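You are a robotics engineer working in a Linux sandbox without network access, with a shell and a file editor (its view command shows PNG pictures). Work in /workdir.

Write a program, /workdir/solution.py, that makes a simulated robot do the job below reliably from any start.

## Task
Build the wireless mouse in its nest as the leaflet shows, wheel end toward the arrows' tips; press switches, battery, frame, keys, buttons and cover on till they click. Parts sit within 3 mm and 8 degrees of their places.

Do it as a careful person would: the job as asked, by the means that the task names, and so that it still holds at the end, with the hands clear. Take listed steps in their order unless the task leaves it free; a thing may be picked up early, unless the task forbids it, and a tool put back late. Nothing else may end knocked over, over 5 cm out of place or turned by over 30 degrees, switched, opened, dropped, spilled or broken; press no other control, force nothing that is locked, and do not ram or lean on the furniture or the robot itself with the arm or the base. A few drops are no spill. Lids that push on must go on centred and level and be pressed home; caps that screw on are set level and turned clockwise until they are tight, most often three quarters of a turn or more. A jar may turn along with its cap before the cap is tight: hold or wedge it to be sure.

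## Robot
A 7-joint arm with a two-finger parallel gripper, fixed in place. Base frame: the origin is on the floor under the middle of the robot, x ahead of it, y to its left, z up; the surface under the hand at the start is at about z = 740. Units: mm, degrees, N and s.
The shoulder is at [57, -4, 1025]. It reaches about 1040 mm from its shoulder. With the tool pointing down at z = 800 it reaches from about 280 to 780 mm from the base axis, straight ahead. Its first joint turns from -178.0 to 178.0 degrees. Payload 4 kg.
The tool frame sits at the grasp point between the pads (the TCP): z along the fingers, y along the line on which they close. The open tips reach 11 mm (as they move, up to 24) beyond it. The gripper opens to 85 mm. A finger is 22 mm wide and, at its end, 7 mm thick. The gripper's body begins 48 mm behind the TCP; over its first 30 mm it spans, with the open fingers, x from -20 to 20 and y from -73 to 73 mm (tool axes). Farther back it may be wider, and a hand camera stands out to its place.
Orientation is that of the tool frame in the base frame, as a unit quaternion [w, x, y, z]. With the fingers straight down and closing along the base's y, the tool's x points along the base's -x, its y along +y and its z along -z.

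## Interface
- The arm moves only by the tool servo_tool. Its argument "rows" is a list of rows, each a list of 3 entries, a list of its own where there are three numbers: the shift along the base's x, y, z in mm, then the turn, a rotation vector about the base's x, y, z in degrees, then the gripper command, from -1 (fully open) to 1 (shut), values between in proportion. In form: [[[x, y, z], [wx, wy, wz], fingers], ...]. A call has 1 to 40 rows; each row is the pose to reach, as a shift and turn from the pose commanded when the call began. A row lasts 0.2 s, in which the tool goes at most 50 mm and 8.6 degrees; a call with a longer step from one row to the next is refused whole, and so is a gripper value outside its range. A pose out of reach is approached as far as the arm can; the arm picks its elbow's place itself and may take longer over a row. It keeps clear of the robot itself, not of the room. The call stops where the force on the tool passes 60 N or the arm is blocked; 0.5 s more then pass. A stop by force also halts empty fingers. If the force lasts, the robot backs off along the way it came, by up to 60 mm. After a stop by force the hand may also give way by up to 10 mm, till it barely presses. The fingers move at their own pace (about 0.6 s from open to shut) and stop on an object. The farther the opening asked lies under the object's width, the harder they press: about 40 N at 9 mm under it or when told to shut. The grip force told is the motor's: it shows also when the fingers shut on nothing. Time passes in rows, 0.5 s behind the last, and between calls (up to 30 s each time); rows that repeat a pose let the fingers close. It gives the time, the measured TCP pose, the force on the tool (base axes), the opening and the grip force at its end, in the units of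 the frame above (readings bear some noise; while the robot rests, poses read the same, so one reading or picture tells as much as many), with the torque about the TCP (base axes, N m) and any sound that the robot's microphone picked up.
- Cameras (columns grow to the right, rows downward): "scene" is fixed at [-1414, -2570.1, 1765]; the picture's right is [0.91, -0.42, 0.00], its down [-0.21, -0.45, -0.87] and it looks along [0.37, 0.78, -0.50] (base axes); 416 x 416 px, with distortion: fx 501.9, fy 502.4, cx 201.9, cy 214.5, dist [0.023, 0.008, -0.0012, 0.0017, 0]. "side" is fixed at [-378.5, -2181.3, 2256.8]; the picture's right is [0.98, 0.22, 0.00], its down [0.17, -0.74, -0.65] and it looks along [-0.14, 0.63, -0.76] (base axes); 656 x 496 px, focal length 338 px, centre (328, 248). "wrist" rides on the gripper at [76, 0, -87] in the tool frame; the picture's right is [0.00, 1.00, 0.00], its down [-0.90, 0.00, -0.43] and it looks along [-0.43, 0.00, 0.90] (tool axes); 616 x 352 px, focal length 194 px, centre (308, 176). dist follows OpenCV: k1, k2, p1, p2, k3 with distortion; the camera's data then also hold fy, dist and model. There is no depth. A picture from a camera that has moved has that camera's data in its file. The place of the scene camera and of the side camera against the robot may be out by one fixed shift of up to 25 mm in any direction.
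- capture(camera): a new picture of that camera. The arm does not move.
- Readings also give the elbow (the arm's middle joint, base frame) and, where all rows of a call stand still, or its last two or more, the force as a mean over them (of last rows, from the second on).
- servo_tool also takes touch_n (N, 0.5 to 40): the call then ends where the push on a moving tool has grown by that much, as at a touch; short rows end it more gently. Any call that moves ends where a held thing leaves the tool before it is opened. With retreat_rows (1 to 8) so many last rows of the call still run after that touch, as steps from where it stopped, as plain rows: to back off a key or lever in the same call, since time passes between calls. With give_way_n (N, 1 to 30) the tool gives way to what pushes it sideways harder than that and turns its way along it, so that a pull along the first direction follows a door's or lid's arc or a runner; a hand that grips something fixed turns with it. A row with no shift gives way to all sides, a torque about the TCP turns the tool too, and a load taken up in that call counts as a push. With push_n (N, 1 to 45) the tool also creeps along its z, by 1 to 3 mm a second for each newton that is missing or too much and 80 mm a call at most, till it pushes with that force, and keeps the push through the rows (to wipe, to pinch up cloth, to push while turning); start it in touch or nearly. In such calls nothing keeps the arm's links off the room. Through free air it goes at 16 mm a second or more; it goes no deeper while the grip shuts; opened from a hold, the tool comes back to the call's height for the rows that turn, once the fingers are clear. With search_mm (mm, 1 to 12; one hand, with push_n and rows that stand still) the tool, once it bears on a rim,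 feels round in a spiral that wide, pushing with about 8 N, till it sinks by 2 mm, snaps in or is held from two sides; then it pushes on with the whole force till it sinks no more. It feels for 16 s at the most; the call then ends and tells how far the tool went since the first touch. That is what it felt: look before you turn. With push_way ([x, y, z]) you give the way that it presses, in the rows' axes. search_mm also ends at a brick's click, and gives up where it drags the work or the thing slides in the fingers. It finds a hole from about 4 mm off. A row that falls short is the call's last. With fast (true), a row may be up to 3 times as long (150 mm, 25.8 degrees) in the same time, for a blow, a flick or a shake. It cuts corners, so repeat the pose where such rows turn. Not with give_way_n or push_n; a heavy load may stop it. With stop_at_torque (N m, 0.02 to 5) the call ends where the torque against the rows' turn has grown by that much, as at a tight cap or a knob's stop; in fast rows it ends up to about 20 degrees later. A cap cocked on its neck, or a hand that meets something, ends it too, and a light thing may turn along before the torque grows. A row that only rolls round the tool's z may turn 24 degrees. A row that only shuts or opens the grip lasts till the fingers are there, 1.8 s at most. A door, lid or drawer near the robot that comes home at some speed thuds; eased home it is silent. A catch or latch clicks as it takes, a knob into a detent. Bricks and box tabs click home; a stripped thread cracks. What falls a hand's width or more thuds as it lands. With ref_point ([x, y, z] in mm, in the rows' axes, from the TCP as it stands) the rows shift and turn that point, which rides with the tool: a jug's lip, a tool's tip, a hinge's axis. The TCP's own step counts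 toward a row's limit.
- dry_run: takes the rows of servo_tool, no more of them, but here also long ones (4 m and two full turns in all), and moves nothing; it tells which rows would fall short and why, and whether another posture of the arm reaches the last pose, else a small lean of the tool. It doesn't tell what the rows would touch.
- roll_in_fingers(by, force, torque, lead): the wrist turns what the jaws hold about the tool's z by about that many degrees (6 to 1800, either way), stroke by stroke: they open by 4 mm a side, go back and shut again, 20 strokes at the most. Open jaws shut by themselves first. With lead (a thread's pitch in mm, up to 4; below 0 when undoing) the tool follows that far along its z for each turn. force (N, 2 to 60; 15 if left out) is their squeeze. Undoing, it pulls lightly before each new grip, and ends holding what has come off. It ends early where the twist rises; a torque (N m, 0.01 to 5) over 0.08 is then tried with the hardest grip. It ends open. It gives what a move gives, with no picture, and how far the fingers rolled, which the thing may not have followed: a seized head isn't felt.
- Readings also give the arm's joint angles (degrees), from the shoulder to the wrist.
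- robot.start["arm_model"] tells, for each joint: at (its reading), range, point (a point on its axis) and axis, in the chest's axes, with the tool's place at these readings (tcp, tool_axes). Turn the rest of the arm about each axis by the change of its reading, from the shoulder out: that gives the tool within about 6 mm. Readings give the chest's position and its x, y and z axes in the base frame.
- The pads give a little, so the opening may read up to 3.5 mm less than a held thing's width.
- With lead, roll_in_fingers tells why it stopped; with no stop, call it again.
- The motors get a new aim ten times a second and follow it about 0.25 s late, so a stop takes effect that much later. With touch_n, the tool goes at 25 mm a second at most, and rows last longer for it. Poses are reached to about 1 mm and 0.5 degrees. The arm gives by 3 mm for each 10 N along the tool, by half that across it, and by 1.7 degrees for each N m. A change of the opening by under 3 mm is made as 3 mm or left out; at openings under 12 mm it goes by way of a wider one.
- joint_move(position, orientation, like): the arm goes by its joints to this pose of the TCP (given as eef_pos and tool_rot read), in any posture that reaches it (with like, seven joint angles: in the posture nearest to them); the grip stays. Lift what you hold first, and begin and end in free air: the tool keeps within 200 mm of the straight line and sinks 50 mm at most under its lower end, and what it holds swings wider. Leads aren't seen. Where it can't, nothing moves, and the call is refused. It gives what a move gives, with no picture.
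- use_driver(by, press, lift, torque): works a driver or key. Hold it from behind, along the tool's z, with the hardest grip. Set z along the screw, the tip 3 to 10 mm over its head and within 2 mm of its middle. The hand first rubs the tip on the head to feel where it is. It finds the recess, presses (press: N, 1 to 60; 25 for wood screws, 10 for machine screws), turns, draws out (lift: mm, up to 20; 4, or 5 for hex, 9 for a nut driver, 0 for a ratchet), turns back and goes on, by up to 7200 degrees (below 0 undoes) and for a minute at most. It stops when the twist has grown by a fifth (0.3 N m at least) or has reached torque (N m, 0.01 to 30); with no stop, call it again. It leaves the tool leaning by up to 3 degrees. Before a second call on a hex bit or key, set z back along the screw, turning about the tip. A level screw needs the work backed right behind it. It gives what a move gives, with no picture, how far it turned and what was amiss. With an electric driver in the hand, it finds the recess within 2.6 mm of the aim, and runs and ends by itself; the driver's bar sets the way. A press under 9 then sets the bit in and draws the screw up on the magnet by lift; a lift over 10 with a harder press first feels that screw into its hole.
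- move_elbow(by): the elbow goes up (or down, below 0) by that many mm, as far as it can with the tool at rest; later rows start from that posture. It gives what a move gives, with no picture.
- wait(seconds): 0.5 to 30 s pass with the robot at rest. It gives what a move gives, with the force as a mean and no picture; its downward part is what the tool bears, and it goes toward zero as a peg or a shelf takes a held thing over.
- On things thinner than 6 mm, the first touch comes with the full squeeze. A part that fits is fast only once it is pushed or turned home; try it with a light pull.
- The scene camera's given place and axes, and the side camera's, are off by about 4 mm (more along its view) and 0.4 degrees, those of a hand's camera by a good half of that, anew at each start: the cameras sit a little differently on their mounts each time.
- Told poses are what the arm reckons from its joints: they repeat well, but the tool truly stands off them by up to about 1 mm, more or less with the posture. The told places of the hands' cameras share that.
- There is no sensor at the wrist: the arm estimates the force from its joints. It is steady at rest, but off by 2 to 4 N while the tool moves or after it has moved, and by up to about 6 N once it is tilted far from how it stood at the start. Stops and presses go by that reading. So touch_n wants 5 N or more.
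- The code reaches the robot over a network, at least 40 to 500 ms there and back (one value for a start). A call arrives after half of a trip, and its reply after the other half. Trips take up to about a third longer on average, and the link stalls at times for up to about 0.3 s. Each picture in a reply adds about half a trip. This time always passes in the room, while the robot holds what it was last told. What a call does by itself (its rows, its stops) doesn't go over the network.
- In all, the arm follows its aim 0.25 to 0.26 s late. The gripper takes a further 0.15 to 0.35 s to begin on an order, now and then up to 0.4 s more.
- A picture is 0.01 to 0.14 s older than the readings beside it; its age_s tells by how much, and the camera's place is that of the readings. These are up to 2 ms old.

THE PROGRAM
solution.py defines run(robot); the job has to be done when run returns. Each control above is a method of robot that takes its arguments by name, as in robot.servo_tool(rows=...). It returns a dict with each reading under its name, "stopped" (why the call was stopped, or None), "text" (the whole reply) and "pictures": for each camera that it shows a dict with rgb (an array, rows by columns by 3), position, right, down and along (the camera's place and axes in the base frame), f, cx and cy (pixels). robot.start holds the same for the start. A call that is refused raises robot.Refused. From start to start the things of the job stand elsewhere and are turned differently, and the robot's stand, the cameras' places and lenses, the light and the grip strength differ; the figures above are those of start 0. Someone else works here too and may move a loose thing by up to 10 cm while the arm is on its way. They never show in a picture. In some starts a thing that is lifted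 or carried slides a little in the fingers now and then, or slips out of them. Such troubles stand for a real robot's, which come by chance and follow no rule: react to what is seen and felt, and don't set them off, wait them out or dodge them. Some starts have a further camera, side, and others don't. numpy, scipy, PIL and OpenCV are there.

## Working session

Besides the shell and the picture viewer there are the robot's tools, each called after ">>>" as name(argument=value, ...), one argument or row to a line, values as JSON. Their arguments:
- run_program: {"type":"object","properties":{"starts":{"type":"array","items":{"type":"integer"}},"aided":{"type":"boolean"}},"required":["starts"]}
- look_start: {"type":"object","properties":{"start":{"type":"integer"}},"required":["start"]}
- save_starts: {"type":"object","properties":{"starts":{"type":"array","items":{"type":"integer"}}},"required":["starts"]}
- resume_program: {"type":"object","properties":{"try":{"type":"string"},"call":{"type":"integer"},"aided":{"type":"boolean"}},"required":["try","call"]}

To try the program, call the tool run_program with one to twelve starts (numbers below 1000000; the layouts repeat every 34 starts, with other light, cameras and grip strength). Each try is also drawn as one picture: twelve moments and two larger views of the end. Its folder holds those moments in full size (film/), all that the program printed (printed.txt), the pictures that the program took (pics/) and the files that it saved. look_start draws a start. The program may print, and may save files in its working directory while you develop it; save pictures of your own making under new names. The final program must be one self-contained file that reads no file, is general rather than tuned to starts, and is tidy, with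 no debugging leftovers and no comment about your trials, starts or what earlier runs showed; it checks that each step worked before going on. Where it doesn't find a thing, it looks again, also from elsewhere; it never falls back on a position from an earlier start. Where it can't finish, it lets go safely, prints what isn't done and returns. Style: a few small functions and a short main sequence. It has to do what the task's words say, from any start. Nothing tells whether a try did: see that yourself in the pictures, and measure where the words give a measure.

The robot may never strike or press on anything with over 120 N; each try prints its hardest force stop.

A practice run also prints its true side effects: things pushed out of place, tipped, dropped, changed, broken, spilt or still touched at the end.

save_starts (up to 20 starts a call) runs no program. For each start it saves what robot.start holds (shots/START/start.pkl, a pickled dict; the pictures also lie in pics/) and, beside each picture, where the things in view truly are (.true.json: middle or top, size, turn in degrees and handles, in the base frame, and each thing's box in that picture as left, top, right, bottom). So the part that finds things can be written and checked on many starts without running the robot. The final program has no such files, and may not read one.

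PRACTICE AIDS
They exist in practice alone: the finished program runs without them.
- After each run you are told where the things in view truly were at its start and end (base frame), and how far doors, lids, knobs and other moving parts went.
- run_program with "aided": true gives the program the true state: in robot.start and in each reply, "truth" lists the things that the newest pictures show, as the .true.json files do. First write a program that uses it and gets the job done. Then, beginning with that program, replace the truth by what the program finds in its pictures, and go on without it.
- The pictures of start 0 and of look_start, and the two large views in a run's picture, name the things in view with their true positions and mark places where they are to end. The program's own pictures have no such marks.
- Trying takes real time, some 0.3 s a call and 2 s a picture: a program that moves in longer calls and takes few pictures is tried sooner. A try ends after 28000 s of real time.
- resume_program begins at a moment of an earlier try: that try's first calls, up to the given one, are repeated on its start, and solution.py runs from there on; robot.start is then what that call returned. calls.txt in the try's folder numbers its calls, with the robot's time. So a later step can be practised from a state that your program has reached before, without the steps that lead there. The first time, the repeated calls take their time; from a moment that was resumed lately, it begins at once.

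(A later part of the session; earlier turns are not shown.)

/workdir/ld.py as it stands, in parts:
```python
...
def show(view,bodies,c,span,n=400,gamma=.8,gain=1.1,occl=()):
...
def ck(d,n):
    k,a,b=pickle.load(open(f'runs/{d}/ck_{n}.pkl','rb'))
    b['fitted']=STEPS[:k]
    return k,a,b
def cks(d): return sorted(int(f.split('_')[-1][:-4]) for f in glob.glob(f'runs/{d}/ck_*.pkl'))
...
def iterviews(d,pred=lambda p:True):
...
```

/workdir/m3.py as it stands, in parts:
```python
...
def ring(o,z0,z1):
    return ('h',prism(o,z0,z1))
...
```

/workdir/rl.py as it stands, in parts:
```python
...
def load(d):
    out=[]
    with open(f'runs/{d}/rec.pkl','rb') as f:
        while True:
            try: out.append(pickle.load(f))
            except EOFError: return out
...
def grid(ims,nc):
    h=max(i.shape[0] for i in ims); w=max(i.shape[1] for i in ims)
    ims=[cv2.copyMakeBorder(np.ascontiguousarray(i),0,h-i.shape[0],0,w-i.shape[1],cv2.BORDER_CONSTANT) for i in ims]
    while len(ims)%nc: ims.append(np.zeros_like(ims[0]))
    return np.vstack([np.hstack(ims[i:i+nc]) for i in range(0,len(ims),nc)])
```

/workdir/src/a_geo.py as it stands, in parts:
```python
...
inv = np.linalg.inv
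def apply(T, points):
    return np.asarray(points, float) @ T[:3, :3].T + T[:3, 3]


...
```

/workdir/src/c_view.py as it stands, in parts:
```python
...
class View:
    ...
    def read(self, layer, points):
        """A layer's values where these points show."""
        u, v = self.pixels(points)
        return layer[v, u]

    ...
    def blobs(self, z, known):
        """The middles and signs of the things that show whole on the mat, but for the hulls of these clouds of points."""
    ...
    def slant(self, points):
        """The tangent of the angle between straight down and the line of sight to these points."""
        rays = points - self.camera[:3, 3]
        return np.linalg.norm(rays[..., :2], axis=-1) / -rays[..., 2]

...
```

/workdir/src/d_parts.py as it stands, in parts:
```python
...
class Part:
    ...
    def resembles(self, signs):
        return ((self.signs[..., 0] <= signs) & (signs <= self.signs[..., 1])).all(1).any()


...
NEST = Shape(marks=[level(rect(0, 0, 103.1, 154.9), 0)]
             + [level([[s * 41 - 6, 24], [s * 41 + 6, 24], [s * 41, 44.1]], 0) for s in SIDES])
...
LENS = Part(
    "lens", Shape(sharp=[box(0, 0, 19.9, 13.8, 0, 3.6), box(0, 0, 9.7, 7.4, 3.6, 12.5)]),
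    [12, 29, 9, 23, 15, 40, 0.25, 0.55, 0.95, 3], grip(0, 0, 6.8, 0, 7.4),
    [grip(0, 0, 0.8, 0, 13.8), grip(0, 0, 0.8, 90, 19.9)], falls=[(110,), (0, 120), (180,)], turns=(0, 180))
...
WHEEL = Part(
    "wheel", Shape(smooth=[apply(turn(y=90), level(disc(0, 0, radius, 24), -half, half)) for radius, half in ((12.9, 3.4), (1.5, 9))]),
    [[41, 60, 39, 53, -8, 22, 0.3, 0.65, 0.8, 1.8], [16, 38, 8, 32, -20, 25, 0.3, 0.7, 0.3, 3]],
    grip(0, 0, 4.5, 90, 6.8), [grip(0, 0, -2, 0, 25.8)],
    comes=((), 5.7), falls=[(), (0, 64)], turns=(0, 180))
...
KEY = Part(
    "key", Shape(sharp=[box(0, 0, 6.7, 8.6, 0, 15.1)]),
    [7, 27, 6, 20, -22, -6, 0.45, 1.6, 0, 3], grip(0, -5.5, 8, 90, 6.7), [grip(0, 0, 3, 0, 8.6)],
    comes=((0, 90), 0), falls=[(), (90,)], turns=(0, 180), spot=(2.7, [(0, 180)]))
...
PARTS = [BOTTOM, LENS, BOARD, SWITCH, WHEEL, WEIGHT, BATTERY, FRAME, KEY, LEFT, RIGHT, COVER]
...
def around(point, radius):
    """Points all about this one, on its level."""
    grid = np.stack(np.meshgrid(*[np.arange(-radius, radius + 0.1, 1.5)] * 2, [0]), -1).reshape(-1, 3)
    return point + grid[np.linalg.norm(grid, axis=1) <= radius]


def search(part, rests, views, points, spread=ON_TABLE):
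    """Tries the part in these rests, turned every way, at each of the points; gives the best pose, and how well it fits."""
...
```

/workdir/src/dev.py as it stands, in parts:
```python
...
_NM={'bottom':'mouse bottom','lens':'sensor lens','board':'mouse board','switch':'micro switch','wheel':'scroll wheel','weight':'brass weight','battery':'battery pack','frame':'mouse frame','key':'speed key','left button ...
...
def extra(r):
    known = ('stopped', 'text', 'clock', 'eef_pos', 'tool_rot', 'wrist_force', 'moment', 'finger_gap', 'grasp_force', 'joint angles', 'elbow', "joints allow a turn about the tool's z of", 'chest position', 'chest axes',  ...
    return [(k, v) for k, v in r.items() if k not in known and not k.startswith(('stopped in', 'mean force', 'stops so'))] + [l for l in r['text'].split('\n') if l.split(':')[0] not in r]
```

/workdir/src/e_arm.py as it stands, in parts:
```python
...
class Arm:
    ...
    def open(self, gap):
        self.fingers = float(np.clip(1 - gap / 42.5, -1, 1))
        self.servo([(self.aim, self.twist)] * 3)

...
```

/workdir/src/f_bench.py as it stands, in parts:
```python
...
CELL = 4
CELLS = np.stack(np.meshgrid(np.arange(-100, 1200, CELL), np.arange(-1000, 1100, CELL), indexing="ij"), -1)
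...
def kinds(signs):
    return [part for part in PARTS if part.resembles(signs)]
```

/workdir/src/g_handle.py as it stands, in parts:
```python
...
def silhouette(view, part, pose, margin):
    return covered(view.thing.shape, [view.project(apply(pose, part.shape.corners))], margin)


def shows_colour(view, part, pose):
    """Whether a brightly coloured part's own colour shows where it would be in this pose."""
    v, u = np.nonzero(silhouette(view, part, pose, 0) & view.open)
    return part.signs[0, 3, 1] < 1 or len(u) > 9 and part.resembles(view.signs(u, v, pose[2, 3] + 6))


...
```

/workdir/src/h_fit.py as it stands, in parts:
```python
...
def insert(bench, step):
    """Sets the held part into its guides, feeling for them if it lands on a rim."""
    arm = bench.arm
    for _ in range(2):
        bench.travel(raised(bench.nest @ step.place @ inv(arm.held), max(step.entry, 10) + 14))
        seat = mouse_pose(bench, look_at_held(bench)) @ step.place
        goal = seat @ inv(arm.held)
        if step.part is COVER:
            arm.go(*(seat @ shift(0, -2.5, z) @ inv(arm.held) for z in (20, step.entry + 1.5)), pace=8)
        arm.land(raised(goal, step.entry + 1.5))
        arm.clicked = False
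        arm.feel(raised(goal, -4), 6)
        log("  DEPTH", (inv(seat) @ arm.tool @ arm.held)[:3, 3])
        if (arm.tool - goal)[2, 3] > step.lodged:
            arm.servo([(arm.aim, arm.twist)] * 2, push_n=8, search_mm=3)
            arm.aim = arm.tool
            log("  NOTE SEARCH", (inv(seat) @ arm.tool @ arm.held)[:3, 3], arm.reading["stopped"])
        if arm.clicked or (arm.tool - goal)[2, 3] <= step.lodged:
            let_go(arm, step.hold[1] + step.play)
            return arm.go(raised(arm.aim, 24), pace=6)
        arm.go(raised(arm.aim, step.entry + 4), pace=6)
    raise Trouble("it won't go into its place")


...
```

```bash
cd /workdir && cat s.py tl.py t3.py t4.py ld.py rl.py ed.py
```

```text
import glob,sys,re,numpy as np
ds=sorted(glob.glob('runs/*')); n=sys.argv[1] if len(sys.argv)>1 else ds[-1][5:8]
for d in ds:
    if not d.startswith('runs/'+n): continue
    L=open(d+'/out.txt').read().split('\n'); cur=''; print('#',d)
    for i,l in enumerate(L):
        if l.startswith('=='): cur=l[3:]
        bad='TROUBLE' in l or 'NOCLICK' in l or 'Error' in l or 'Trouble:' in l or 'NOTE' in l or ('servo' in l and 'snap' not in l)
        m=re.match(r'  (held|SEAT) \[([^\]]*)\]',l)
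        if m and np.abs(np.array(m.group(2).split(),float)[:2]).max()>1.6: bad=True
        t=re.search(r'T\[([^\]]*)\] y\S+ t(\d+)',l)
        if l.startswith('  held') and t and np.abs(np.array(t.group(1).split(),float)).max()>2.8: bad=True
        if 'examine' in l and (' 50 ' in l[:30] or re.search(r'\d (0\.[0-3]\d*) ',l[:40]) or 'False' in l): bad=True
        if 'elbow' in l and len(sys.argv)>2: bad=True
        if 'grasp' in l and not ('skew 0 play 12 crowd 0.0' in l): bad=True
        if bad: print('  ',cur,'|',l.strip().replace('np.float64','')[:170])
    print('   last:',cur)
from rl import *
import sys
d=sys.argv[1]; names=sys.argv[2].split(','); last={}
for i,(n,kw,r) in enumerate(load(d)):
    if 'clock' in r: t=r['clock']
    for T in r.get('truth') or []:
        if any(x in T['name'] for x in names):
            key=(T['name'],tuple(T['centre']),T['yaw'],T['tilt'])
            if not any(k[0]==key[0] and np.abs(np.array(k[1])-key[1]).max()<2 and abs(k[3]-key[3])<5 for k in last):
                last[key]=1
                if len(sys.argv)<4 or int(sys.argv[3])<=i<=int(sys.argv[4]): print(i,t,*key,T['foot_top_z'])
from ld import *
d,name,x,y=sys.argv[1],sys.argv[2],float(sys.argv[3]),float(sys.argv[4])
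part=[p for p in PARTS if p.name==name][0]
P=np.array([x,y,746.]); ims=[]; lo=int(sys.argv[5]) if len(sys.argv)>5 else 0
print(part.signs.T)
k,a,b=ck(d,cks(d)[-1]); known=[np.r_[b['edges'],apply(b['nest'],NEST.corners-[0,0,10])]]
for v in iterviews(d,lambda p:p['call']<48 or p['call']>=lo):
    if not v.read(v.open,P) or v.slant(P)>1.4: continue
    B=[(m,s) for m,s in v.blobs(746,known if v.call>48 else []) if np.linalg.norm(m-P)<25]
    print(v.call,round(v.slant(P),2),[(np.round(m[:2]),s,part.resembles(s)) for m,s in B])
    if len(ims)<8:
        ims.append(show(v,[],P,part.size.max()*2+40,n=300))
        v.rgb=v.rgb*(0.4+0.6*v.thing[...,None]); ims[-1]=np.vstack([ims[-1],show(v,[],P,part.size.max()*2+40,n=300)])
cv2.imwrite('v/a.png',grid(ims[:4],4))
import glob,re,collections,numpy as np,sys
S=collections.defaultdict(list)
for f in glob.glob('runs/0*/out.txt'):
    if int(f[5:8])<int(sys.argv[1]): continue
    for l in open(f):
        m=re.match(r'  examine (\D+) (\d+) (\d) ([\d.]+) (\w+) .*T(-|\[([^\]]*)\])',l)
        if m:
            ok=m.group(7) and np.abs(np.array(m.group(7).split(),float)[:2]).max()<4
            S[m.group(1),bool(ok),m.group(5)].append(float(m.group(4)))
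for k in sorted(S): v=sorted(S[k]); print(k,len(v),v[:5] if k[1] else v[::-1][:8],np.median(v))
for tag in ('SEAT','HOME'):
  S=collections.defaultdict(list)
  for f in glob.glob('runs/0*/out.txt'):
    if int(f[5:8])<33: continue
    k=-1
    for l in open(f):
        if l.startswith('=='): k+=1; cur=l[3:].split(' call')[0]
        m=re.match(r'  %s \[([^\]]*)\] (\S+) (\S+)'%tag,l)
        if m and not open(f).read().startswith('####'): S[k,cur].append(list(map(float,m.group(1).split()+[m.group(2),m.group(3)])))
  np.set_printoptions(precision=2,suppress=True)
  for k in sorted(S): v=np.array(S[k]); print(tag,k,len(v),v.mean(0),'sd',v.std(0)[:4],'min',v[:,4].min())
from rl import *
import sys
for _f in sorted(glob.glob('/workdir/src/[a-k]_*.py')): exec(compile(open(_f).read(),_f,'exec'))
def told(p):
    T=shift(*p['position']); U,_,V=np.linalg.svd(np.stack([p['right'],p['down'],p['along']],1)); T[:3,:3]=U@V; return T
def reading_pose(r):
    w, x, y, z = r['tool_rot']
    T = shift(*r['eef_pos']); T[:3, :3] = Rotation.from_quat([x, y, z, w]).as_matrix(); return T
def views(P,mount=None):
    off=np.median([(told(p)@inv(MOUNT))[:3,3]-p['last']['eef_pos'] for p in P],0)
    return [View(p,shift(*-off)@told(p)@inv(MOUNT),MOUNT if mount is None else mount,p['last']['finger_gap']) for p in P]
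def show(view,bodies,c,span,n=400,gamma=.8,gain=1.1,occl=()):
    eye=view.camera[:3,3]; c=np.array(c,float); a=c-eye; D=np.linalg.norm(a); a/=D
    r=view.camera[:3,0]; r=r-a*(r@a); r/=np.linalg.norm(r); d=np.cross(a,r)
    g=(np.arange(n)-n/2+.5)*span/n
    uv=view.project(c+g[None,:,None]*r+g[:,None,None]*d).astype(np.float32)
    im=np.ascontiguousarray((np.clip(gain*(np.clip(cv2.remap(view.rgb,uv,None,cv2.INTER_LANCZOS4),0,255)/255.)**gamma,0,1)*255).astype(np.uint8)[...,::-1])
    for k,(s,T) in enumerate(bodies):
        try: pts=view.match(s,T,[b for j,b in enumerate(bodies) if j!=k]+list(occl),1)[0]
        except Trouble: continue
        X=apply(T,pts)-eye
        for u,v in np.c_[X@r,X@d]/(X@a)[:,None]*D*n/span+n/2:
            if 0<=u<n-1 and 0<=v<n-1: im[int(v):int(v)+2,int(u):int(u)+1]=[(255,0,255),(0,255,255),(255,255,0),(0,0,255)][k%4]
    return im
class Done(BaseException): pass
class Replay:
    """feeds recorded replies back; stops at call `upto` or at the first mismatch"""
    Refused=type('Refused',(Exception,),{})
    def __init__(s,d,upto=10**9): s.L=load(d); s.start=s.L[0][2]; s.n=0; s.upto=upto; s.truth=s.start.get('truth')
    def __getattr__(s,name):
        def call(**kw):
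            if s.n+1>=len(s.L) or s.n>=s.upto or s.L[s.n+1][0]!=name: raise Done(f'{s.n} {name}')
            s.n+=1; out=s.L[s.n][2]
            if out.get('truth') is not None: s.truth=out['truth']
            return out
        return call
_d=open('/workdir/src/dev.py').read(); exec(_d[_d.index('_NM='):])
def log(*x): print(*(np.round(v,2) if isinstance(v,(float,np.ndarray,np.floating)) else v for v in x))
def ck(d,n):
    k,a,b=pickle.load(open(f'runs/{d}/ck_{n}.pkl','rb'))
    b['fitted']=STEPS[:k]
    return k,a,b
def cks(d): return sorted(int(f.split('_')[-1][:-4]) for f in glob.glob(f'runs/{d}/ck_*.pkl'))
def allviews(d):
    P=pics(d); k,a,b=ck(d,cks(d)[-1]); V=views(P,a['mount'])
    for v,p in zip(V,P): v.truth=p['truth']; v.call=p['call']; v.gap=p['last']['finger_gap']
    return {v.call:v for v in V}
def someviews(d,lo,hi):
    P=[p for p in pics(d) if lo<=p['call']<=hi]; k,a,b=ck(d,cks(d)[-1]); off=np.median(a['offsets'],0); out={}
    for p in P:
        v=View(p,shift(*-off)@told(p)@inv(MOUNT),a['mount'],p['last']['finger_gap']); v.truth=p['truth']; v.call=p['call']; v.gap=p['last']['finger_gap']; out[v.call]=v
    return out
def iterviews(d,pred=lambda p:True):
    k,a,b=ck(d,cks(d)[-1]); off=np.median(a['offsets'],0); last=None
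    with open(f'runs/{d}/rec.pkl','rb') as f:
        i=-1
        while True:
            try: n,kw,r=pickle.load(f)
            except EOFError: return
            i+=1
            if 'eef_pos' in r: last=r
            if n=='capture' and last:
                p=dict(r['pictures']['wrist']); p['call']=i; p['gap']=last['finger_gap']
                if pred(p):
                    v=View(p,shift(*-off)@told(p)@inv(MOUNT),a['mount'],last['finger_gap']); v.truth=r.get('truth'); v.call=i; v.gap=last['finger_gap']; yield v
import pickle,glob,numpy as np,cv2
np.set_printoptions(suppress=True,precision=2,linewidth=190)
def load(d):
    out=[]
    with open(f'runs/{d}/rec.pkl','rb') as f:
        while True:
            try: out.append(pickle.load(f))
            except EOFError: return out
def pics(d):
    out=[]; last=None
    for i,(n,kw,r) in enumerate(load(d)):
        if 'eef_pos' in r: last=r
        if n=='capture':
            p=dict(r['pictures']['wrist']); p['truth']=r.get('truth'); p['last']=last; p['call']=i; out.append(p)
    return out
def grid(ims,nc):
    h=max(i.shape[0] for i in ims); w=max(i.shape[1] for i in ims)
    ims=[cv2.copyMakeBorder(np.ascontiguousarray(i),0,h-i.shape[0],0,w-i.shape[1],cv2.BORDER_CONSTANT) for i in ims]
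    while len(ims)%nc: ims.append(np.zeros_like(ims[0]))
    return np.vstack([np.hstack(ims[i:i+nc]) for i in range(0,len(ims),nc)])
def sub(f,a,b):
    f='/workdir/src/'+f; s=open(f).read(); assert s.count(a)==1,(f,s.count(a),a); open(f,'w').write(s.replace(a,b))
def between(f,a,b,new):
    f='/workdir/src/'+f; s=open(f).read(); i=s.index(a); j=s.index(b,i) if b else len(s); open(f,'w').write(s[:i]+new+s[j:])
```

```bash
cd /workdir && python s.py 034 | awk '/start17/{p=1} /start19/{p=0} p' | head -90; df -h /workdir | tail -1; du -sh runs; nproc
```

```text
# runs/034_start17
   lens call 75 | grasp skew 0 play 5 crowd 5.0 [572.36 -17.33  -0.  ] 7.4
   lens call 75 | grasp skew 0 play 5 crowd 2.0 [575.82 -17.22 -20.  ] 7.4
   lens call 75 | TROUBLE 80 it has been moved t 139.8 in nest [-134.35   90.37   49.31]
   lens call 75 | examine lens 50 2 0.49 True [603.36 104.35 747.85] -99.09 -0.34 T[-65.8 -93.6  -0.3] y-21 t0 z[740.0, 753.0]
   lens call 75 | grasp skew 0 play 8 crowd 18.0 [562.36 -19.65   0.  ] 19.9
   lens call 75 | grasp skew 0 play 12 crowd 7.0 [550.57 -20.09  50.  ] 19.9
   lens call 75 | TROUBLE 94 it has been moved t 169.6 in nest [-124.44   66.78   43.41]
   lens call 75 | examine lens 50 2 0.56 True [627.11 103.62 750.54] -94.6 -0.5 T-
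   lens call 75 | grasp skew 0 play 12 crowd 22.0 [ 574.66 -104.18    0.  ] 13.8
   lens call 75 | grasp skew 0 play 12 crowd 6.0 [573.54  76.27  40.  ] 13.8
   lens call 75 | TROUBLE 111 the fingers met something t 209.2 in nest [-110.95   91.98   27.71]
   lens call 75 | examine lens 50 2 0.66 True [638.03  91.16 752.59] -96.44 -1.0 T[ -37.  -105.8    0.3] y-18 t0 z[740.0, 753.0]
   lens call 75 | grasp skew 0 play 8 crowd 13.0 [591.87 -15.25  -0.  ] 19.9
   lens call 75 | grasp skew 0 play 5 crowd 3.0 [588.86 -15.33 -20.  ] 19.9
   lens call 75 | TROUBLE 128 the fingers met something t 246.6 in nest [-110.75  108.38   31.71]
   lens call 75 | examine lens 50 2 0.54 True [618.96  96.79 740.09] -8.84 1.0 T[ -56.  -100.2    0.3] y69 t0 z[740.0, 753.0]
   lens call 75 | grasp skew 0 play 5 crowd 8.0 [567.51 -18.68   0.  ] 7.4
   lens call 75 | grasp skew 0 play 5 crowd 4.0 [570.95 -18.56 -20.  ] 7.4
   lens call 75 | TROUBLE 143 the fingers met something t 276.4 in nest [-116.25   88.88   37.31]
   lens call 75 | examine lens 50 2 0.7 True [638.6   93.36 752.59] 83.18 -1.0 T[ -36.4 -103.6    0.3] y161 t0 z[740.0, 753.0]
   lens call 75 | grasp skew 0 play 5 crowd 14.0 [592.76 -15.83   0.  ] 19.9
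   lens call 75 | grasp skew 0 play 12 crowd 6.0 [581.   -16.16  30.  ] 19.9
   lens call 75 | TROUBLE 158 the fingers met something t 306.8 in nest [-114.55  100.38   29.11]
   lens call 75 | examine lens 50 2 0.49 True [648.67  74.32 740.09] 82.9 1.0 T[ -26.3 -122.7    0.3] y161 t0 z[740.0, 753.0]
   lens call 75 | grasp skew 0 play 5 crowd 6.0 [593.57  75.69  -0.  ] 7.4
   lens call 75 | TROUBLE 173 it has been moved t 339.7 in nest [-99.65 115.39  48.91]
   lens call 75 | examine lens 50 2 0.51 True [644.68  95.4  747.85] -96.21 -0.34 T[ -24.5 -102.2   -0.3] y-18 t0 z[740.0, 753.0]
   lens call 75 | grasp skew 0 play 12 crowd 7.0 [601.69 -15.26  -0.  ] 19.9
   lens call 75 | grasp skew 0 play 5 crowd 7.0 [600.19  74.01   0.  ] 12.5
   lens call 75 | TROUBLE 189 the fingers met something t 374.1 in nest [-113.96  121.18   28.01]
   lens call 75 | examine lens 50 2 0.44 True [637.93  67.06 740.09] -7.04 1.0 T[ -37.1 -129.9    0.3] y71 t0 z[740.0, 753.0]
   lens call 75 | grasp skew 0 play 5 crowd 5.0 [582.03 -13.68  -0.  ] 7.4
   lens call 75 | grasp skew 0 play 5 crowd 4.0 [588.83 -13.52  -0.  ] 7.4
   lens call 75 | TROUBLE 204 the fingers met something t 404.8 in nest [-85.85 111.39  29.21]
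   last: lens call 75
# runs/034_start18
   bottom call 47 | NOTE survey
   bottom call 47 | grasp skew 0 play 12 crowd 53.23 [693.69   0.93  -0.  ] 57.6
   bottom call 47 | grasp skew 12 play 12 crowd 0.0 [730.21 -77.39  20.  ] 7.4
   bottom call 47 | TROUBLE 85 it slipped out of the fingers t 139.3 in nest [-104.32   54.26   75.4 ]
   bottom call 47 | grasp skew 0 play 5 crowd 42.73 [700.06   7.15  -0.  ] 57.6
   bottom call 47 | grasp skew 12 play 12 crowd 0.0 [735.96 -71.47  20.  ] 7.4
   bottom call 47 | held [-0.97 -0.09 -0.01] [-0.01 -0.99 -0.16] 0.37 slid [-1.39  0.08  2.28] -5.61 0.45 T[1.5 1.6 4.3] y0 t3 z[767.0, 792.0]
   bottom call 47 | servo [8, 3] [0. 0. 0.] stopped in row 2: it sank and bears again, or [-0.7, -0.2, 0.6] 57.5 [('the tool went since the first touch', [1.1, 1.7, -2.5])]
   bottom call 47 | NOTE SEARCH [0.04 3.19 2.4 ] stopped in row 2: it sank and bears again, or is held from two sides; the commanded pose is now the measured one
   board call 147 | examine board 50 2 0.46 True [413.81 571.12 739.  ] -31.61 1.0 T[-0.2 -1.  -0.8] y0 t0 z[740.0, 749.0]
   switch call 302 | NOTE swing refused
   switch call 302 | NOTE swing refused
   weight call 422 | TROUBLE 427 it has been moved t 819.9 in nest [ 20.72 109.22  45.1 ]
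   weight call 422 | examine weight 50 2 0.36 False [651.98 404.91 745.  ] 43.68 -0.0 T[-77.  -69.3  -2. ] y-153 t0 z[740.0, 754.0]
   weight call 458 | grasp skew -12 play 12 crowd 0.0 [817.96   5.63  30.  ] 9.8
   weight call 458 | TROUBLE 467 the fingers missed it t 887.1 in nest [  9.64 166.    28.8 ]
   weight call 458 | grasp skew 12 play 12 crowd 0.0 [816.85 -42.84  50.  ] 9.8
   battery call 544 | servo [8, 3] [0. 0. 0.] stopped in row 2: it sank and bears again, or [-1.1, -2.4, 1.1] 35.9 [('the tool went since the first touch', [0.3, 2.1, 0.2])]
   battery call 544 | NOTE SEARCH [-0.94  1.84  2.63] stopped in row 2: it sank and bears again, or is held from two sides; the commanded pose is now the measured one
   battery call 544 | SEAT [-1.62 -0.15 -1.58] 0.27 0.57 T[-1.5 -0.7 -2.7] y0 t0 z[754.0, 767.0]
   frame call 591 | TROUBLE 597 the fingers met something t 1124.8 in nest [138.83   1.05  25.  ]
   frame call 591 | examine frame 50 1 0.78 True [740.17 295.69 740.2 ] -59.46 1.0 T[-0.1 -0.5 -0.1] y-0 t0 z[740.0, 755.0]
   key call 650 | take(bench, grasp, view)
   last: key call 650
/dev/vda        252G  9.2G   73G  12% /
7.6G	runs
2
```

```bash
cd /workdir && cat runs/034_start17/out.txt | cut -c1-200 | head -40; echo; tail -30 runs/034_start18/out.txt | cut -c1-200
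```

```text
    elbow [-31.6, 50.3, -50.1, 91.9, 43.5, 58.8, 137.8] [-15.3, 41.0, -19.4, 92.6, 16.7, 49.1, 158.9] [0.15 0.16 0.5 ]
calib [ 0.54  3.16 -0.11  0.    0.    0.35  1.28 -0.51 -5.58 -0.22 -0.11 -0.03] 0.85 [533.88 -19.82 750.09]
    elbow [36.6, 42.9, 50.9, 111.9, -45.8, 47.7, -50.0] [20.4, 35.8, 25.0, 111.3, -24.0, 37.8, -70.4] [ 0.23 -0.15 -0.2 ]
== bottom call 49
  examine bottom 14 1 0.57 True [364.59 245.06 740.09] -105.61 1.0 T[1.3 0.2 0.1] y-1 t0 z[740.0, 758.0]
  grasp skew 0 play 12 crowd 0.0 [388.33 -55.04  -0.  ] 57.6
  grip t 99.0 57.7 57.6 [0.13 0.19 0.56] hover 0.6 [-1.65  0.46 -0.27]
  held [-1.37 -0.08 -0.12] [-0.08 -0.65  0.08] 0.6 slid [-0.1  -0.05  1.53] 9.85 0.39 T[-0.3 -0.1  0.3] y0 t0 z[762.0, 780.0]
  held [ 0.16 -0.02 -0.04] [ 0.05 -0.06  0.05] 0.65 slid [-0.48  0.31  1.53] -8.32 0.42 T[0.6 0.9 0.8] y-0 t1 z[773.0, 792.0]
  base [-0.22  0.14  0.  ] 0.04 0.83
  DEPTH [-0.14  0.55  0.67]
  base [ 0.09 -0.16  0.  ] 0.06 0.88
  SEAT [-0.2  -0.09  0.77] -0.27 0.66 T[-0.7  0.3  0.9] y-0 t0 z[750.0, 768.0]
== lens call 75
  examine lens 14 1 0.47 True [620.53 114.57 740.09] -185.76 1.0 T[-54.5 -82.4   0.3] y-108 t0 z[740.0, 753.0]
  grasp skew 0 play 5 crowd 5.0 [572.36 -17.33  -0.  ] 7.4
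  grasp skew 0 play 5 crowd 2.0 [575.82 -17.22 -20.  ] 7.4
  TROUBLE 80 it has been moved t 139.8 in nest [-134.35   90.37   49.31]
  changed [np.int64(170), np.int64(37)]
  examine lens 50 2 0.49 True [603.36 104.35 747.85] -99.09 -0.34 T[-65.8 -93.6  -0.3] y-21 t0 z[740.0, 753.0]
  grasp skew 0 play 8 crowd 18.0 [562.36 -19.65   0.  ] 19.9
  grasp skew 0 play 12 crowd 7.0 [550.57 -20.09  50.  ] 19.9
  TROUBLE 94 it has been moved t 169.6 in nest [-124.44   66.78   43.41]
  changed [np.int64(12), np.int64(29)]
  examine lens 50 2 0.56 True [627.11 103.62 750.54] -94.6 -0.5 T-
  grasp skew 0 play 12 crowd 22.0 [ 574.66 -104.18    0.  ] 13.8
  grasp skew 0 play 12 crowd 6.0 [573.54  76.27  40.  ] 13.8
  TROUBLE 111 the fingers met something t 209.2 in nest [-110.95   91.98   27.71]
  changed [np.int64(65), np.int64(20)]
  examine lens 50 2 0.66 True [638.03  91.16 752.59] -96.44 -1.0 T[ -37.  -105.8    0.3] y-18 t0 z[740.0, 753.0]
  grasp skew 0 play 8 crowd 13.0 [591.87 -15.25  -0.  ] 19.9
  grasp skew 0 play 5 crowd 3.0 [588.86 -15.33 -20.  ] 19.9
  TROUBLE 128 the fingers met something t 246.6 in nest [-110.75  108.38   31.71]
  changed [np.int64(10), np.int64(28)]
  examine lens 50 2 0.54 True [618.96  96.79 740.09] -8.84 1.0 T[ -56.  -100.2    0.3] y69 t0 z[740.0, 753.0]
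  grasp skew 0 play 5 crowd 8.0 [567.51 -18.68   0.  ] 7.4
  grasp skew 0 play 5 crowd 4.0 [570.95 -18.56 -20.  ] 7.4
  TROUBLE 143 the fingers met something t 276.4 in nest [-116.25   88.88   37.31]
  changed [np.int64(4), np.int64(0)]
  examine lens 50 2 0.7 True [638.6   93.36 752.59] 83.18 -1.0 T[ -36.4 -103.6    0.3] y161 t0 z[740.0, 753.0]

  base [0.02 0.07 0.  ] -0.03 0.89
  DEPTH [0.44 0.72 1.49]
  base [ 0.05  0.19 -0.  ] 0.04 0.38
  SEAT [0.42 0.85 1.73] -0.46 0.67 T[-0.4 -0.6  0.3] y-0 t0 z[759.0, 775.0]
    servo [32] [0. 0. 0.] stopped in row 26: the force on the tool chan [-2.7, -2.9, 2.8] 0.0 [('heard', 'snap')]
  TOP 1.48 [0.24 0.08 0.28] CLICK
  HOME [0.35 0.72 0.93] -0.39 0.69 T[ 0.4 -0.6  0.5] y-0 t0 z[758.0, 774.0]
== key call 650
  examine key 14 1 0.74 True [753.57 430.81 743.55] -230.82 -0.0 T[-0.2 -0.3  0.5] y-26 t90 z[740.0, 747.0]
  white [0 0]
Traceback (most recent call last):
  File "solution.py", line 1304, in run
    try: resumed() if RESUME else _run(REC)
                                  ~~~~^^^^^
  File "solution.py", line 1248, in run
    build(bench)
    ~~~~~^^^^^^^
  File "solution.py", line 1239, in build
    install(bench, step)
    ~~~~~~~^^^^^^^^^^^^^
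  File "solution.py", line 1224, in install
    pick_up(bench, step.part, step.hold, recover(bench, step.part) if attempt else None)
    ~~~~~~~^^^^^^^^^^^^^^^^^^^^^^^^^^^^^^^^^^^^^^^^^^^^^^^^^^^^^^^^^^^^^^^^^^^^^^^^^^^^^
  File "solution.py", line 1077, in pick_up
    take(bench, grasp, view)
    ~~~~^^^^^^^^^^^^^^^^^^^^
  File "solution.py", line 943, in take
    raise Missing("it is out of reach")
<run_path>.Missing: it is out of reach
```

```bash
cd /workdir && cat > u1.py <<'E'
from ld import *
d='034_start18'
k,a,b=ck(d,cks(d)[-1])
print(b['nest'], [ (np.round(m),s) for m,s in b['sightings'] if KEY.resembles(s)])
print(apply(inv(b['nest']),[753.57,430.81,743.55]))
V=list(iterviews(d,lambda p:p['call']>=650))
print([v.call for v in V])
hr=b['headroom']
im=np.clip(hr*1.0,0,255).astype(np.uint8); im=cv2.cvtColor(im,cv2.COLOR_GRAY2BGR); im[~b['ever_bare']]=(im[~b['ever_bare']]*0.5+[0,0,100]).astype(np.uint8)
p=((np.array([753.57,430.81])-CELLS[0,0])/CELL).astype(int); cv2.circle(im,(int(p[1]),int(p[0])),2,(0,255,0),-1)
im=im[::-1,::-1]
ims=[V[0].rgb[...,::-1].astype(np.uint8),im]
cv2.imwrite('v/a.png',grid(ims,2))
L=load(d)
print([ (t['name'],t['centre'],t.get('size'),t.get('yaw')) for t in L[0][2]['truth'] if 'leaf' in t['name'] or 'key' in t['name'] or 'nest' in t['name']])
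E
python u1.py
```

```text
[[  0.71   0.71  -0.   603.75]
 [ -0.71   0.71  -0.   363.28]
 [ -0.     0.     1.   750.2 ]
 [  0.     0.     0.     1.  ]] [(array([570., 144., 746.]), array([ 17.07,  13.32, -15.74,   1.05,   0.99])), (array([747., 435., 746.]), array([ 16.87,  15.65, -19.64,   1.17,   0.88]))]
[ 58.26 153.66  -6.65]
[650, 652]
[('speed key', [570.0, 143.0, 743.0], [7.0, 9.0, 16.0], 45.0), ('speed key', [749.0, 437.0, 743.0], [7.0, 9.0, 16.0], 155.0)]
```

View /workdir/v/a.png

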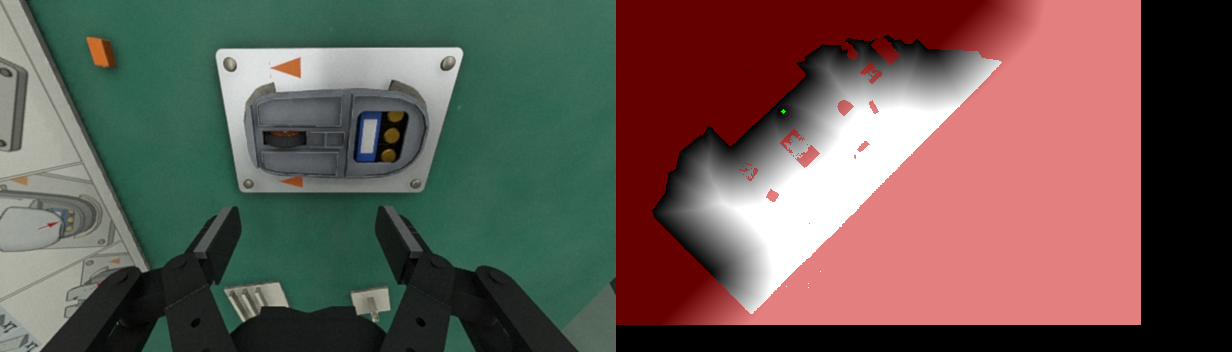

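```bash
cd /workdir && cat > u2.py <<'E'
from ld import *
d='034_start17'
k,a,b=ck(d,cks(d)[-1])
print([ (np.round(m),s) for m,s in b['sightings'] if LENS.resembles(s)])
V=list(iterviews(d,lambda p:75<=p['call']<=80))
print([v.call for v in V])
v=V[0]
known=[np.r_[b['edges'],apply(b['nest'],NEST.corners-[0,0,10])]]
for m,s in v.blobs(746,known): print(np.round(m),s,[p.name for p in kinds(s)])
cv2.imwrite('v/a.png',grid([v.rgb[...,::-1].astype(np.uint8),(v.rgb*(0.3+0.7*v.thing[...,None]))[...,::-1].astype(np.uint8),show(v,[],[620,100,746],140,n=500)],2))
E
python u2.py
```

```text
[(array([671., 203., 746.]), array([21.35, 14.39, 25.86,  0.35,  1.46])), (array([630., 119., 746.]), array([15.77, 13.35, 22.23,  0.31,  1.26]))]
[75, 77, 80]
[635. -88. 746.] [ 16.09   9.6  -38.44   0.68   1.26] ['weight']
[598. -73. 746.] [11.59  0.   24.96  0.2   0.93] []
[657. -44. 746.] [ 18.17  13.01 -20.55   0.85   0.92] ['key']
[541.  80. 746.] [19.15 10.08  1.42  1.6   0.48] ['switch']
```

View /workdir/v/a.png

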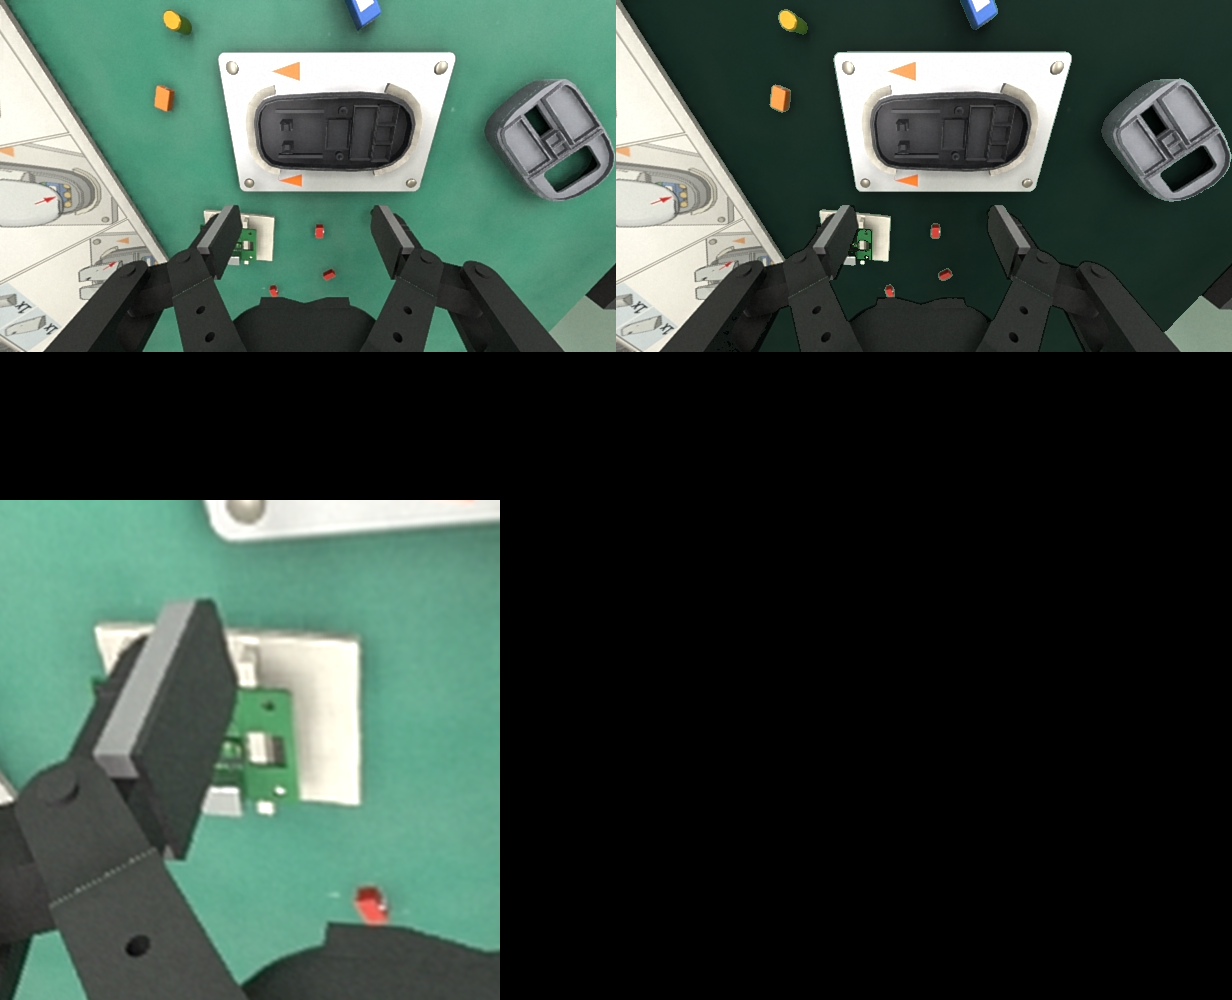

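```bash
cd /workdir && cat > u3.py <<'E'
from ld import *
from ld import _NM
import time
rng=np.random.default_rng(0)
rows=[]
def feats(v,part,pose):
    s0=silhouette(v,part,pose,0)&v.open; ring=silhouette(v,part,pose,8)&~silhouette(v,part,pose,3)&v.open
    return v.thing[s0].mean() if s0.any() else 0, v.thing[ring].mean() if ring.any() else 0
for d in sys.argv[2:]:
    k,a,b=ck(d,cks(d)[-1]); table=b['table']
    n=0
    for v in iterviews(d,lambda p:p['call']>48 and p['gap']>80 and 880<p['position'][2]<925):
        if b['nest'] is not None and np.linalg.norm((inv(b['nest'])@v.tool)[:3,3]-[-44,-17,56])<39: continue
        n+=1
        if n%3: continue
        T=[t for t in v.truth or [] if v.slant(np.array(t['centre'],float))<0.9 and v.read(v.open,np.array(t['centre'],float)) and t['centre'][2]<775 and not (abs(apply(inv(b['nest']),t['centre']))[:2]<[50,76]).all()]
        for t in T:
            real=[p for p in PARTS if _NM[p.name]==t['name']]
            others=[p for p in PARTS if _NM[p.name]!=t['name']]
            for part in real+[others[rng.integers(len(others))], LENS if LENS not in real else WHEEL]:
                c=np.r_[t['centre'][:2],table]+(0 if part in real else np.r_[rng.normal(0,6,2),0])
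                pose,score=search(part,part.rests[:1] if part in real else part.rests,[v],around(c,14))
                m=apply(pose,part.middle)
                ok=any(_NM[part.name]==u['name'] and np.linalg.norm(m[:2]-u['centre'][:2])<6 for u in v.truth)
                rows.append((part.name,ok,t['name'],score,*feats(v,part,pose),shows_colour(v,part,pose),d,v.call))
pickle.dump(rows,open(sys.argv[1],'wb'))
E
(timeout 560 python u3.py r1.pkl 034_start17 034_start13 034_start14 034_start15 034_start16 &  timeout 560 python u3.py r2.pkl 034_start18 034_start19 034_start20 033_start3 033_start6; wait); ls -la r1.pkl r2.pkl
```

```text
-rw-r--r-- 1 agent agent 41311 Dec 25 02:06 r1.pkl
-rw-r--r-- 1 agent agent 33486 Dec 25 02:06 r2.pkl
```

```bash
cd /workdir && cat > u4.py <<'E'
import pickle,numpy as np,collections
np.set_printoptions(precision=2,suppress=True,linewidth=200)
R=pickle.load(open('r1.pkl','rb'))+pickle.load(open('r2.pkl','rb'))
for name in sorted({r[0] for r in R}):
    T=np.array([r[3:6] for r in R if r[0]==name and r[1]])
    F=[r for r in R if r[0]==name and not r[1] and r[3]>0.31 and r[6]]
    print(name,'true',len(T),'score',np.sort(T[:,0])[:4],'fill',np.sort(T[:,1])[:4],'ring',np.sort(T[:,2])[::-1][:5])
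    print('    false',len(F),'of',sum(r[0]==name and not r[1] for r in R),[(r[2][-7:],*np.round(r[3:6],2).tolist()) for r in F if r[5]<0.3 and r[4]>0.6][:14])
E
python u4.py
```

```text
battery true 6 score [0.7  0.73 0.75 0.79] fill [0.98 0.99 1.   1.  ] ring [0.51 0.31 0.2  0.2  0.13]
    false 0 of 28 []
board true 13 score [0.35 0.59 0.59 0.6 ] fill [0.33 0.68 0.7  0.72] ring [0.53 0.46 0.38 0.36 0.35]
    false 2 of 33 [('rd rest', 0.32, 1.0, 0.22)]
bottom true 1 score [0.53] fill [0.99] ring [0.]
    false 0 of 29 []
cover true 14 score [0.58 0.65 0.74 0.78] fill [0.98 0.99 0.99 0.99] ring [0.43 0.23 0.21 0.15 0.15]
    false 11 of 34 [('rd rest', 0.56, 1.0, 0.16), ('e board', 0.46, 0.85, 0.29), ('l stand', 0.32, 0.72, 0.07), ('l wheel', 0.53, 0.86, 0.09), ('rd rest', 0.54, 1.0, 0.23)]
frame true 9 score [0.53 0.63 0.63 0.64] fill [0.77 0.78 0.8  0.81] ring [0.24 0.23 0.18 0.17 0.12]
    false 0 of 31 []
key true 67 score [0.31 0.34 0.36 0.39] fill [0.56 0.56 0.57 0.58] ring [0.61 0.55 0.55 0.54 0.5 ]
    false 4 of 24 []
left button true 13 score [0.44 0.77 0.78 0.8 ] fill [0.96 0.96 0.98 0.98] ring [0.29 0.28 0.2  0.18 0.18]
    false 16 of 28 [('e board', 0.49, 0.69, 0.19), ('rd rest', 0.5, 0.98, 0.16), ('rd rest', 0.49, 1.0, 0.25), ('l board', 0.51, 0.99, 0.15), ('m cover', 0.36, 0.91, 0.19), ('rd rest', 0.6, 0.93, 0.25), ('l stand', 0.47, 0.88, 0.2), ('rd rest', 0.64, 1.0, 0.26), ('l wheel', 0.7, 1.0, 0.14), ('l stand', 0.49, 0.77, 0.16), (' button', 0.59, 0.99, 0.15)]
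lens true 6 score [0.55 0.62 0.66 0.67] fill [0.87 0.89 0.9  0.93] ring [0.39 0.36 0.19 0.18 0.06]
    false 261 of 341 [('e board', 0.49, 0.65, 0.13), ('rd rest', 0.56, 0.85, 0.12), (' weight', 0.39, 0.64, 0.05), ('rd rest', 0.6, 0.99, 0.13), ('eed key', 0.37, 0.66, 0.19), ('e board', 0.7, 1.0, 0.15), (' weight', 0.42, 0.66, 0.06), (' switch', 0.47, 0.91, 0.07), ('rd rest', 0.5, 0.98, 0.13), ('rd rest', 0.55, 1.0, 0.25), ('rd rest', 0.53, 1.0, 0.26), ('rd rest', 0.66, 1.0, 0.26), (' switch', 0.32, 0.63, 0.18), ('e frame', 0.6, 1.0, 0.3)]
right button true 14 score [0.45 0.51 0.55 0.57] fill [0.96 0.97 0.98 0.98] ring [0.22 0.2  0.16 0.15 0.15]
    false 11 of 23 [(' button', 0.52, 0.97, 0.23), ('rd rest', 0.49, 1.0, 0.21), ('m cover', 0.37, 1.0, 0.21), (' bottom', 0.46, 1.0, 0.19), ('l wheel', 0.44, 0.86, 0.18), ('e frame', 0.62, 0.97, 0.11), (' button', 0.5, 0.96, 0.15), ('m cover', 0.37, 1.0, 0.08)]
switch true 74 score [0.45 0.48 0.5  0.5 ] fill [0.91 0.91 0.91 0.93] ring [0.54 0.51 0.46 0.42 0.42]
    false 0 of 25 []
weight true 32 score [0.44 0.44 0.47 0.49] fill [0.85 0.85 0.86 0.86] ring [0.65 0.55 0.54 0.51 0.44]
    false 0 of 26 []
wheel true 13 score [0.44 0.47 0.48 0.56] fill [0.76 0.93 0.93 0.93] ring [0.33 0.32 0.31 0.3  0.26]
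    false 17 of 39 [('or lens', 0.44, 0.7, 0.01), ('or lens', 0.36, 0.62, 0.18), ('rd rest', 0.39, 1.0, 0.17), (' button', 0.37, 1.0, 0.17), ('l wheel', 0.38, 1.0, 0.25), ('l stand', 0.49, 0.96, 0.26), (' button', 0.36, 0.93, 0.2), ('eed key', 0.52, 0.73, 0.15), (' button', 0.31, 0.81, 0.28)]
```

```bash
cd /workdir && grep -h -B3 -A6 "NOTE SEARCH" runs/034_start14/out.txt runs/034_start16/out.txt | cut -c1-230; python - <<'E'
from rl import *
for d in ('034_start14','034_start16'):
    L=load(d)
    for i,(n,kw,r) in enumerate(L):
        if kw.get('search_mm'):
            print(d,i,r['text'][:600].replace('\n',' | '))
            for j in range(i-2,i+4):
                if 'rows' in L[j][1]: print('    ',j,np.round(L[j][1]['rows'][-1][0],1),L[j][2]['eef_pos'],L[j][2]['wrist_force'],L[j][2]['finger_gap'])
E
```

```text
  base [0.03 0.33 0.  ] 0.02 0.87
  DEPTH [-0.06  0.61  2.97]
    servo [8, 3] [ 1.9  1.2 -1.6]  [2.0, -7.3, 7.7] 57.6 [('the tool went since the first touch', [0.4, 1.5, -0.1])]
  NOTE SEARCH [-0.95  2.29  1.34] None
    servo [] [-2.32  6.83 -5.65]  [0.4, 0.8, 0.4] 67.2 
  base [0.05 0.21 0.  ] 0.03 0.39
  SEAT [-0.3   0.25  1.89] -0.73 0.65 T[0.  0.3 0.5] y0 t0 z[759.0, 775.0]
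    servo [32] [0. 0. 0.] stopped in row 21: the force on the tool chan [-0.5, 1.6, 3.6] 0.0 [('heard', 'snap')]
  TOP 1.63 [ 0.18 -0.33  0.23] CLICK
  HOME [-0.1   0.88  0.65] -0.69 0.65 T[-0.4  0.1  0.3] y0 t0 z[758.0, 774.0]
--
  base [ 0.56 -0.06 -0.  ] 0.16 0.86
  DEPTH [0.33 0.79 1.42]
    servo [8, 3] [-2.1 -0.1 -2.6]  [5.0, 5.8, 7.2] 8.0 [('the tool went since the first touch', [-1.9, 0.0, -2.1])]
  NOTE SEARCH [-1.22 -0.14 -1.17] None
    servo [] [-5.95 -4.62 -7.3 ]  [-0.3, 0.3, -3.1] 10.9 
  base [ 0.1  -0.25 -0.  ] -0.06 0.71
  SEAT [-0.18 -0.05  0.18] 0.33 0.56 T[ 0.2  0.5 -0.1] y-1 t0 z[752.0, 765.0]
== board call 137
  examine board 14 1 0.59 True [394.5  517.95 750.83] -26.05 1.0 T[-0.5 -0.1 -1. ] y-0 t0 z[752.0, 761.0]
  grasp skew 0 play 12 crowd 0.0 [609.81 -84.73  -0.  ] 13.8
--
  base [ 0.05 -0.1   0.  ] 0.14 0.55
  DEPTH [-0.47  0.18  2.53]
    servo [8, 3] [0. 0. 0.] stopped in row 2: it sank and bears again, or [-0.6, 0.5, -0.9] 9.9 [('the tool went since the first touch', [-1.7, -1.0, -0.1])]
  NOTE SEARCH [-0.29 -0.63 -0.49] stopped in row 2: it sank and bears again, or is held from two sides; the commanded pose is now the measured one
  base [ 0.2   0.05 -0.01] 0.02 0.54
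  SEAT [ 0.23 -0.26 -1.12] -0.06 0.47 T[ 0.2 -0.1 -0.8] y-5 t0 z[752.0, 766.0]
== battery call 477
  examine battery 14 1 0.81 True [628.77 140.67 740.03] -198.75 1.0 T[-0.2  0.7  0.3] y0 t0 z[740.0, 753.0]
  white [0.89 0.   0.   0.  ]
  grasp skew 0 play 12 crowd 0.0 [585.91  57.36  -0.  ] 35.2
034_start14 502 clock: 1088.0 | eef_pos: [583.8, -18.7, 780.7] | tool_rot: [0.007, 1.0, -0.008, 0.0] | wrist_force: [2.0, -7.3, 7.7] | mean force: [0.97, -0.42, 8.16] | moment: [-0.47, -0.03, 0.1] | finger_gap: 57.6 | grasp_force: 38.2 | joint angles: [4.2, 46.5, 9.9, 89.6, -9.1, 44.8, 8.3] | elbow: [364.9, 17.0, 1313.9] | joints allow a turn about the tool's z of: [220.0, -220.0] | the tool went since the first touch: [0.4, 1.5, -0.1] | chest position: [-0.1, -0.2, 1024.8] | chest axes: [[1.0, 0.0, 0.0001], [0.0, 1.0, 0.0002], [-0.0001, -0.0002, 1.0]]
     500 [-0.   0.  -3.9] [581.7, -20.2, 803.7] [0.8, 2.0, 0.2] 57.6
     501 [ -0.1   0.  -28.5] [581.9, -19.9, 782.3] [1.3, -0.1, 1.6] 57.6
     502 [0. 0. 0.] [583.8, -18.7, 780.7] [2.0, -7.3, 7.7] 57.6
     503 [0. 0. 0.] [583.9, -18.8, 780.9] [0.5, 1.0, -0.2] 67.2
     504 [ 0.  0. 24.] [581.5, -11.9, 799.1] [0.4, 0.8, 0.4] 67.2
     505 [ 2.3 -6.8  5.6] [584.2, -18.6, 805.4] [0.8, 1.1, 0.9] 67.2
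034_start16 129 clock: 246.8 | eef_pos: [529.8, 361.1, 783.0] | tool_rot: [-0.011, 0.928, -0.372, 0.002] | wrist_force: [5.0, 5.8, 7.2] | mean force: [0.11, -0.21, 6.73] | moment: [0.23, -0.49, -0.16] | finger_gap: 8.0 | grasp_force: 27.9 | joint angles: [42.4, 52.6, 10.1, 74.5, -10.8, 52.6, -73.5] | elbow: [311.0, 221.9, 1279.1] | joints allow a turn about the tool's z of: [130.0, -290.0] | the tool went since the first touch: [-1.9, 0.0, -2.1] | chest position: [0.0, 0.0, 1024.8] | chest axes: [[1.0, 0.0, 0.0], [0.0, 1.0, 0.0], [0.0, 0.0, 1.0]]
     127 [-0.1 -0.  -4.1] [531.4, 360.9, 789.1] [-1.4, -0.7, 0.5] 8.3
     128 [-0.1  0.  -8.6] [531.9, 361.2, 785.6] [-1.0, 0.0, 0.7] 8.0
     129 [0. 0. 0.] [529.8, 361.1, 783.0] [5.0, 5.8, 7.2] 8.0
     130 [0. 0. 0.] [530.0, 361.2, 783.0] [-1.2, -0.9, -0.8] 10.9
     131 [ 0.  0. 24.] [523.9, 356.5, 799.7] [-0.3, 0.3, -3.1] 10.9
     132 [5.9 4.6 7.3] [529.7, 360.8, 806.8] [-0.1, -2.1, -3.2] 10.9
034_start16 470 clock: 889.7 | eef_pos: [518.7, 324.8, 784.9] | tool_rot: [-0.012, 0.926, -0.377, 0.008] | wrist_force: [-0.6, 0.5, -0.9] | mean force: [-2.91, 0.18, 6.89] | moment: [0.11, -0.23, -0.17] | finger_gap: 9.9 | grasp_force: 27.5 | joint angles: [45.3, 49.6, 18.1, 82.9, -18.4, 48.9, -65.7] | elbow: [289.9, 225.1, 1296.1] | joints allow a turn about the tool's z of: [140.0, -300.0] | the tool went since the first touch: [-1.7, -1.0, -0.1] | chest position: [0.0, 0.0, 1024.8] | chest axes: [[1.0, 0.0, 0.0], [0.0, 1.0, 0.0], [0.0, 0.0, 1.0]] | stopped in row 2: it sank and bears again, or is held from two sides; the commanded po
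     468 [-0.  -0.  -4.1] [520.0, 325.6, 792.1] [-0.6, -1.4, -2.2] 9.9
     469 [  0.   -0.  -10.6] [519.9, 326.0, 787.9] [-1.5, 0.2, -2.4] 9.9
     470 [0. 0. 0.] [518.7, 324.8, 784.9] [-0.6, 0.5, -0.9] 9.9
     471 [0. 0. 0.] [518.6, 324.5, 785.0] [-0.9, -0.2, -1.2] 13.6
     472 [ 0.  0. 24.] [518.4, 324.3, 809.0] [-1.1, -1.2, -1.7] 13.6
     473 [0. 0. 0.] [518.4, 324.3, 809.0] [-1.1, -1.2, -1.6] 85.1
```

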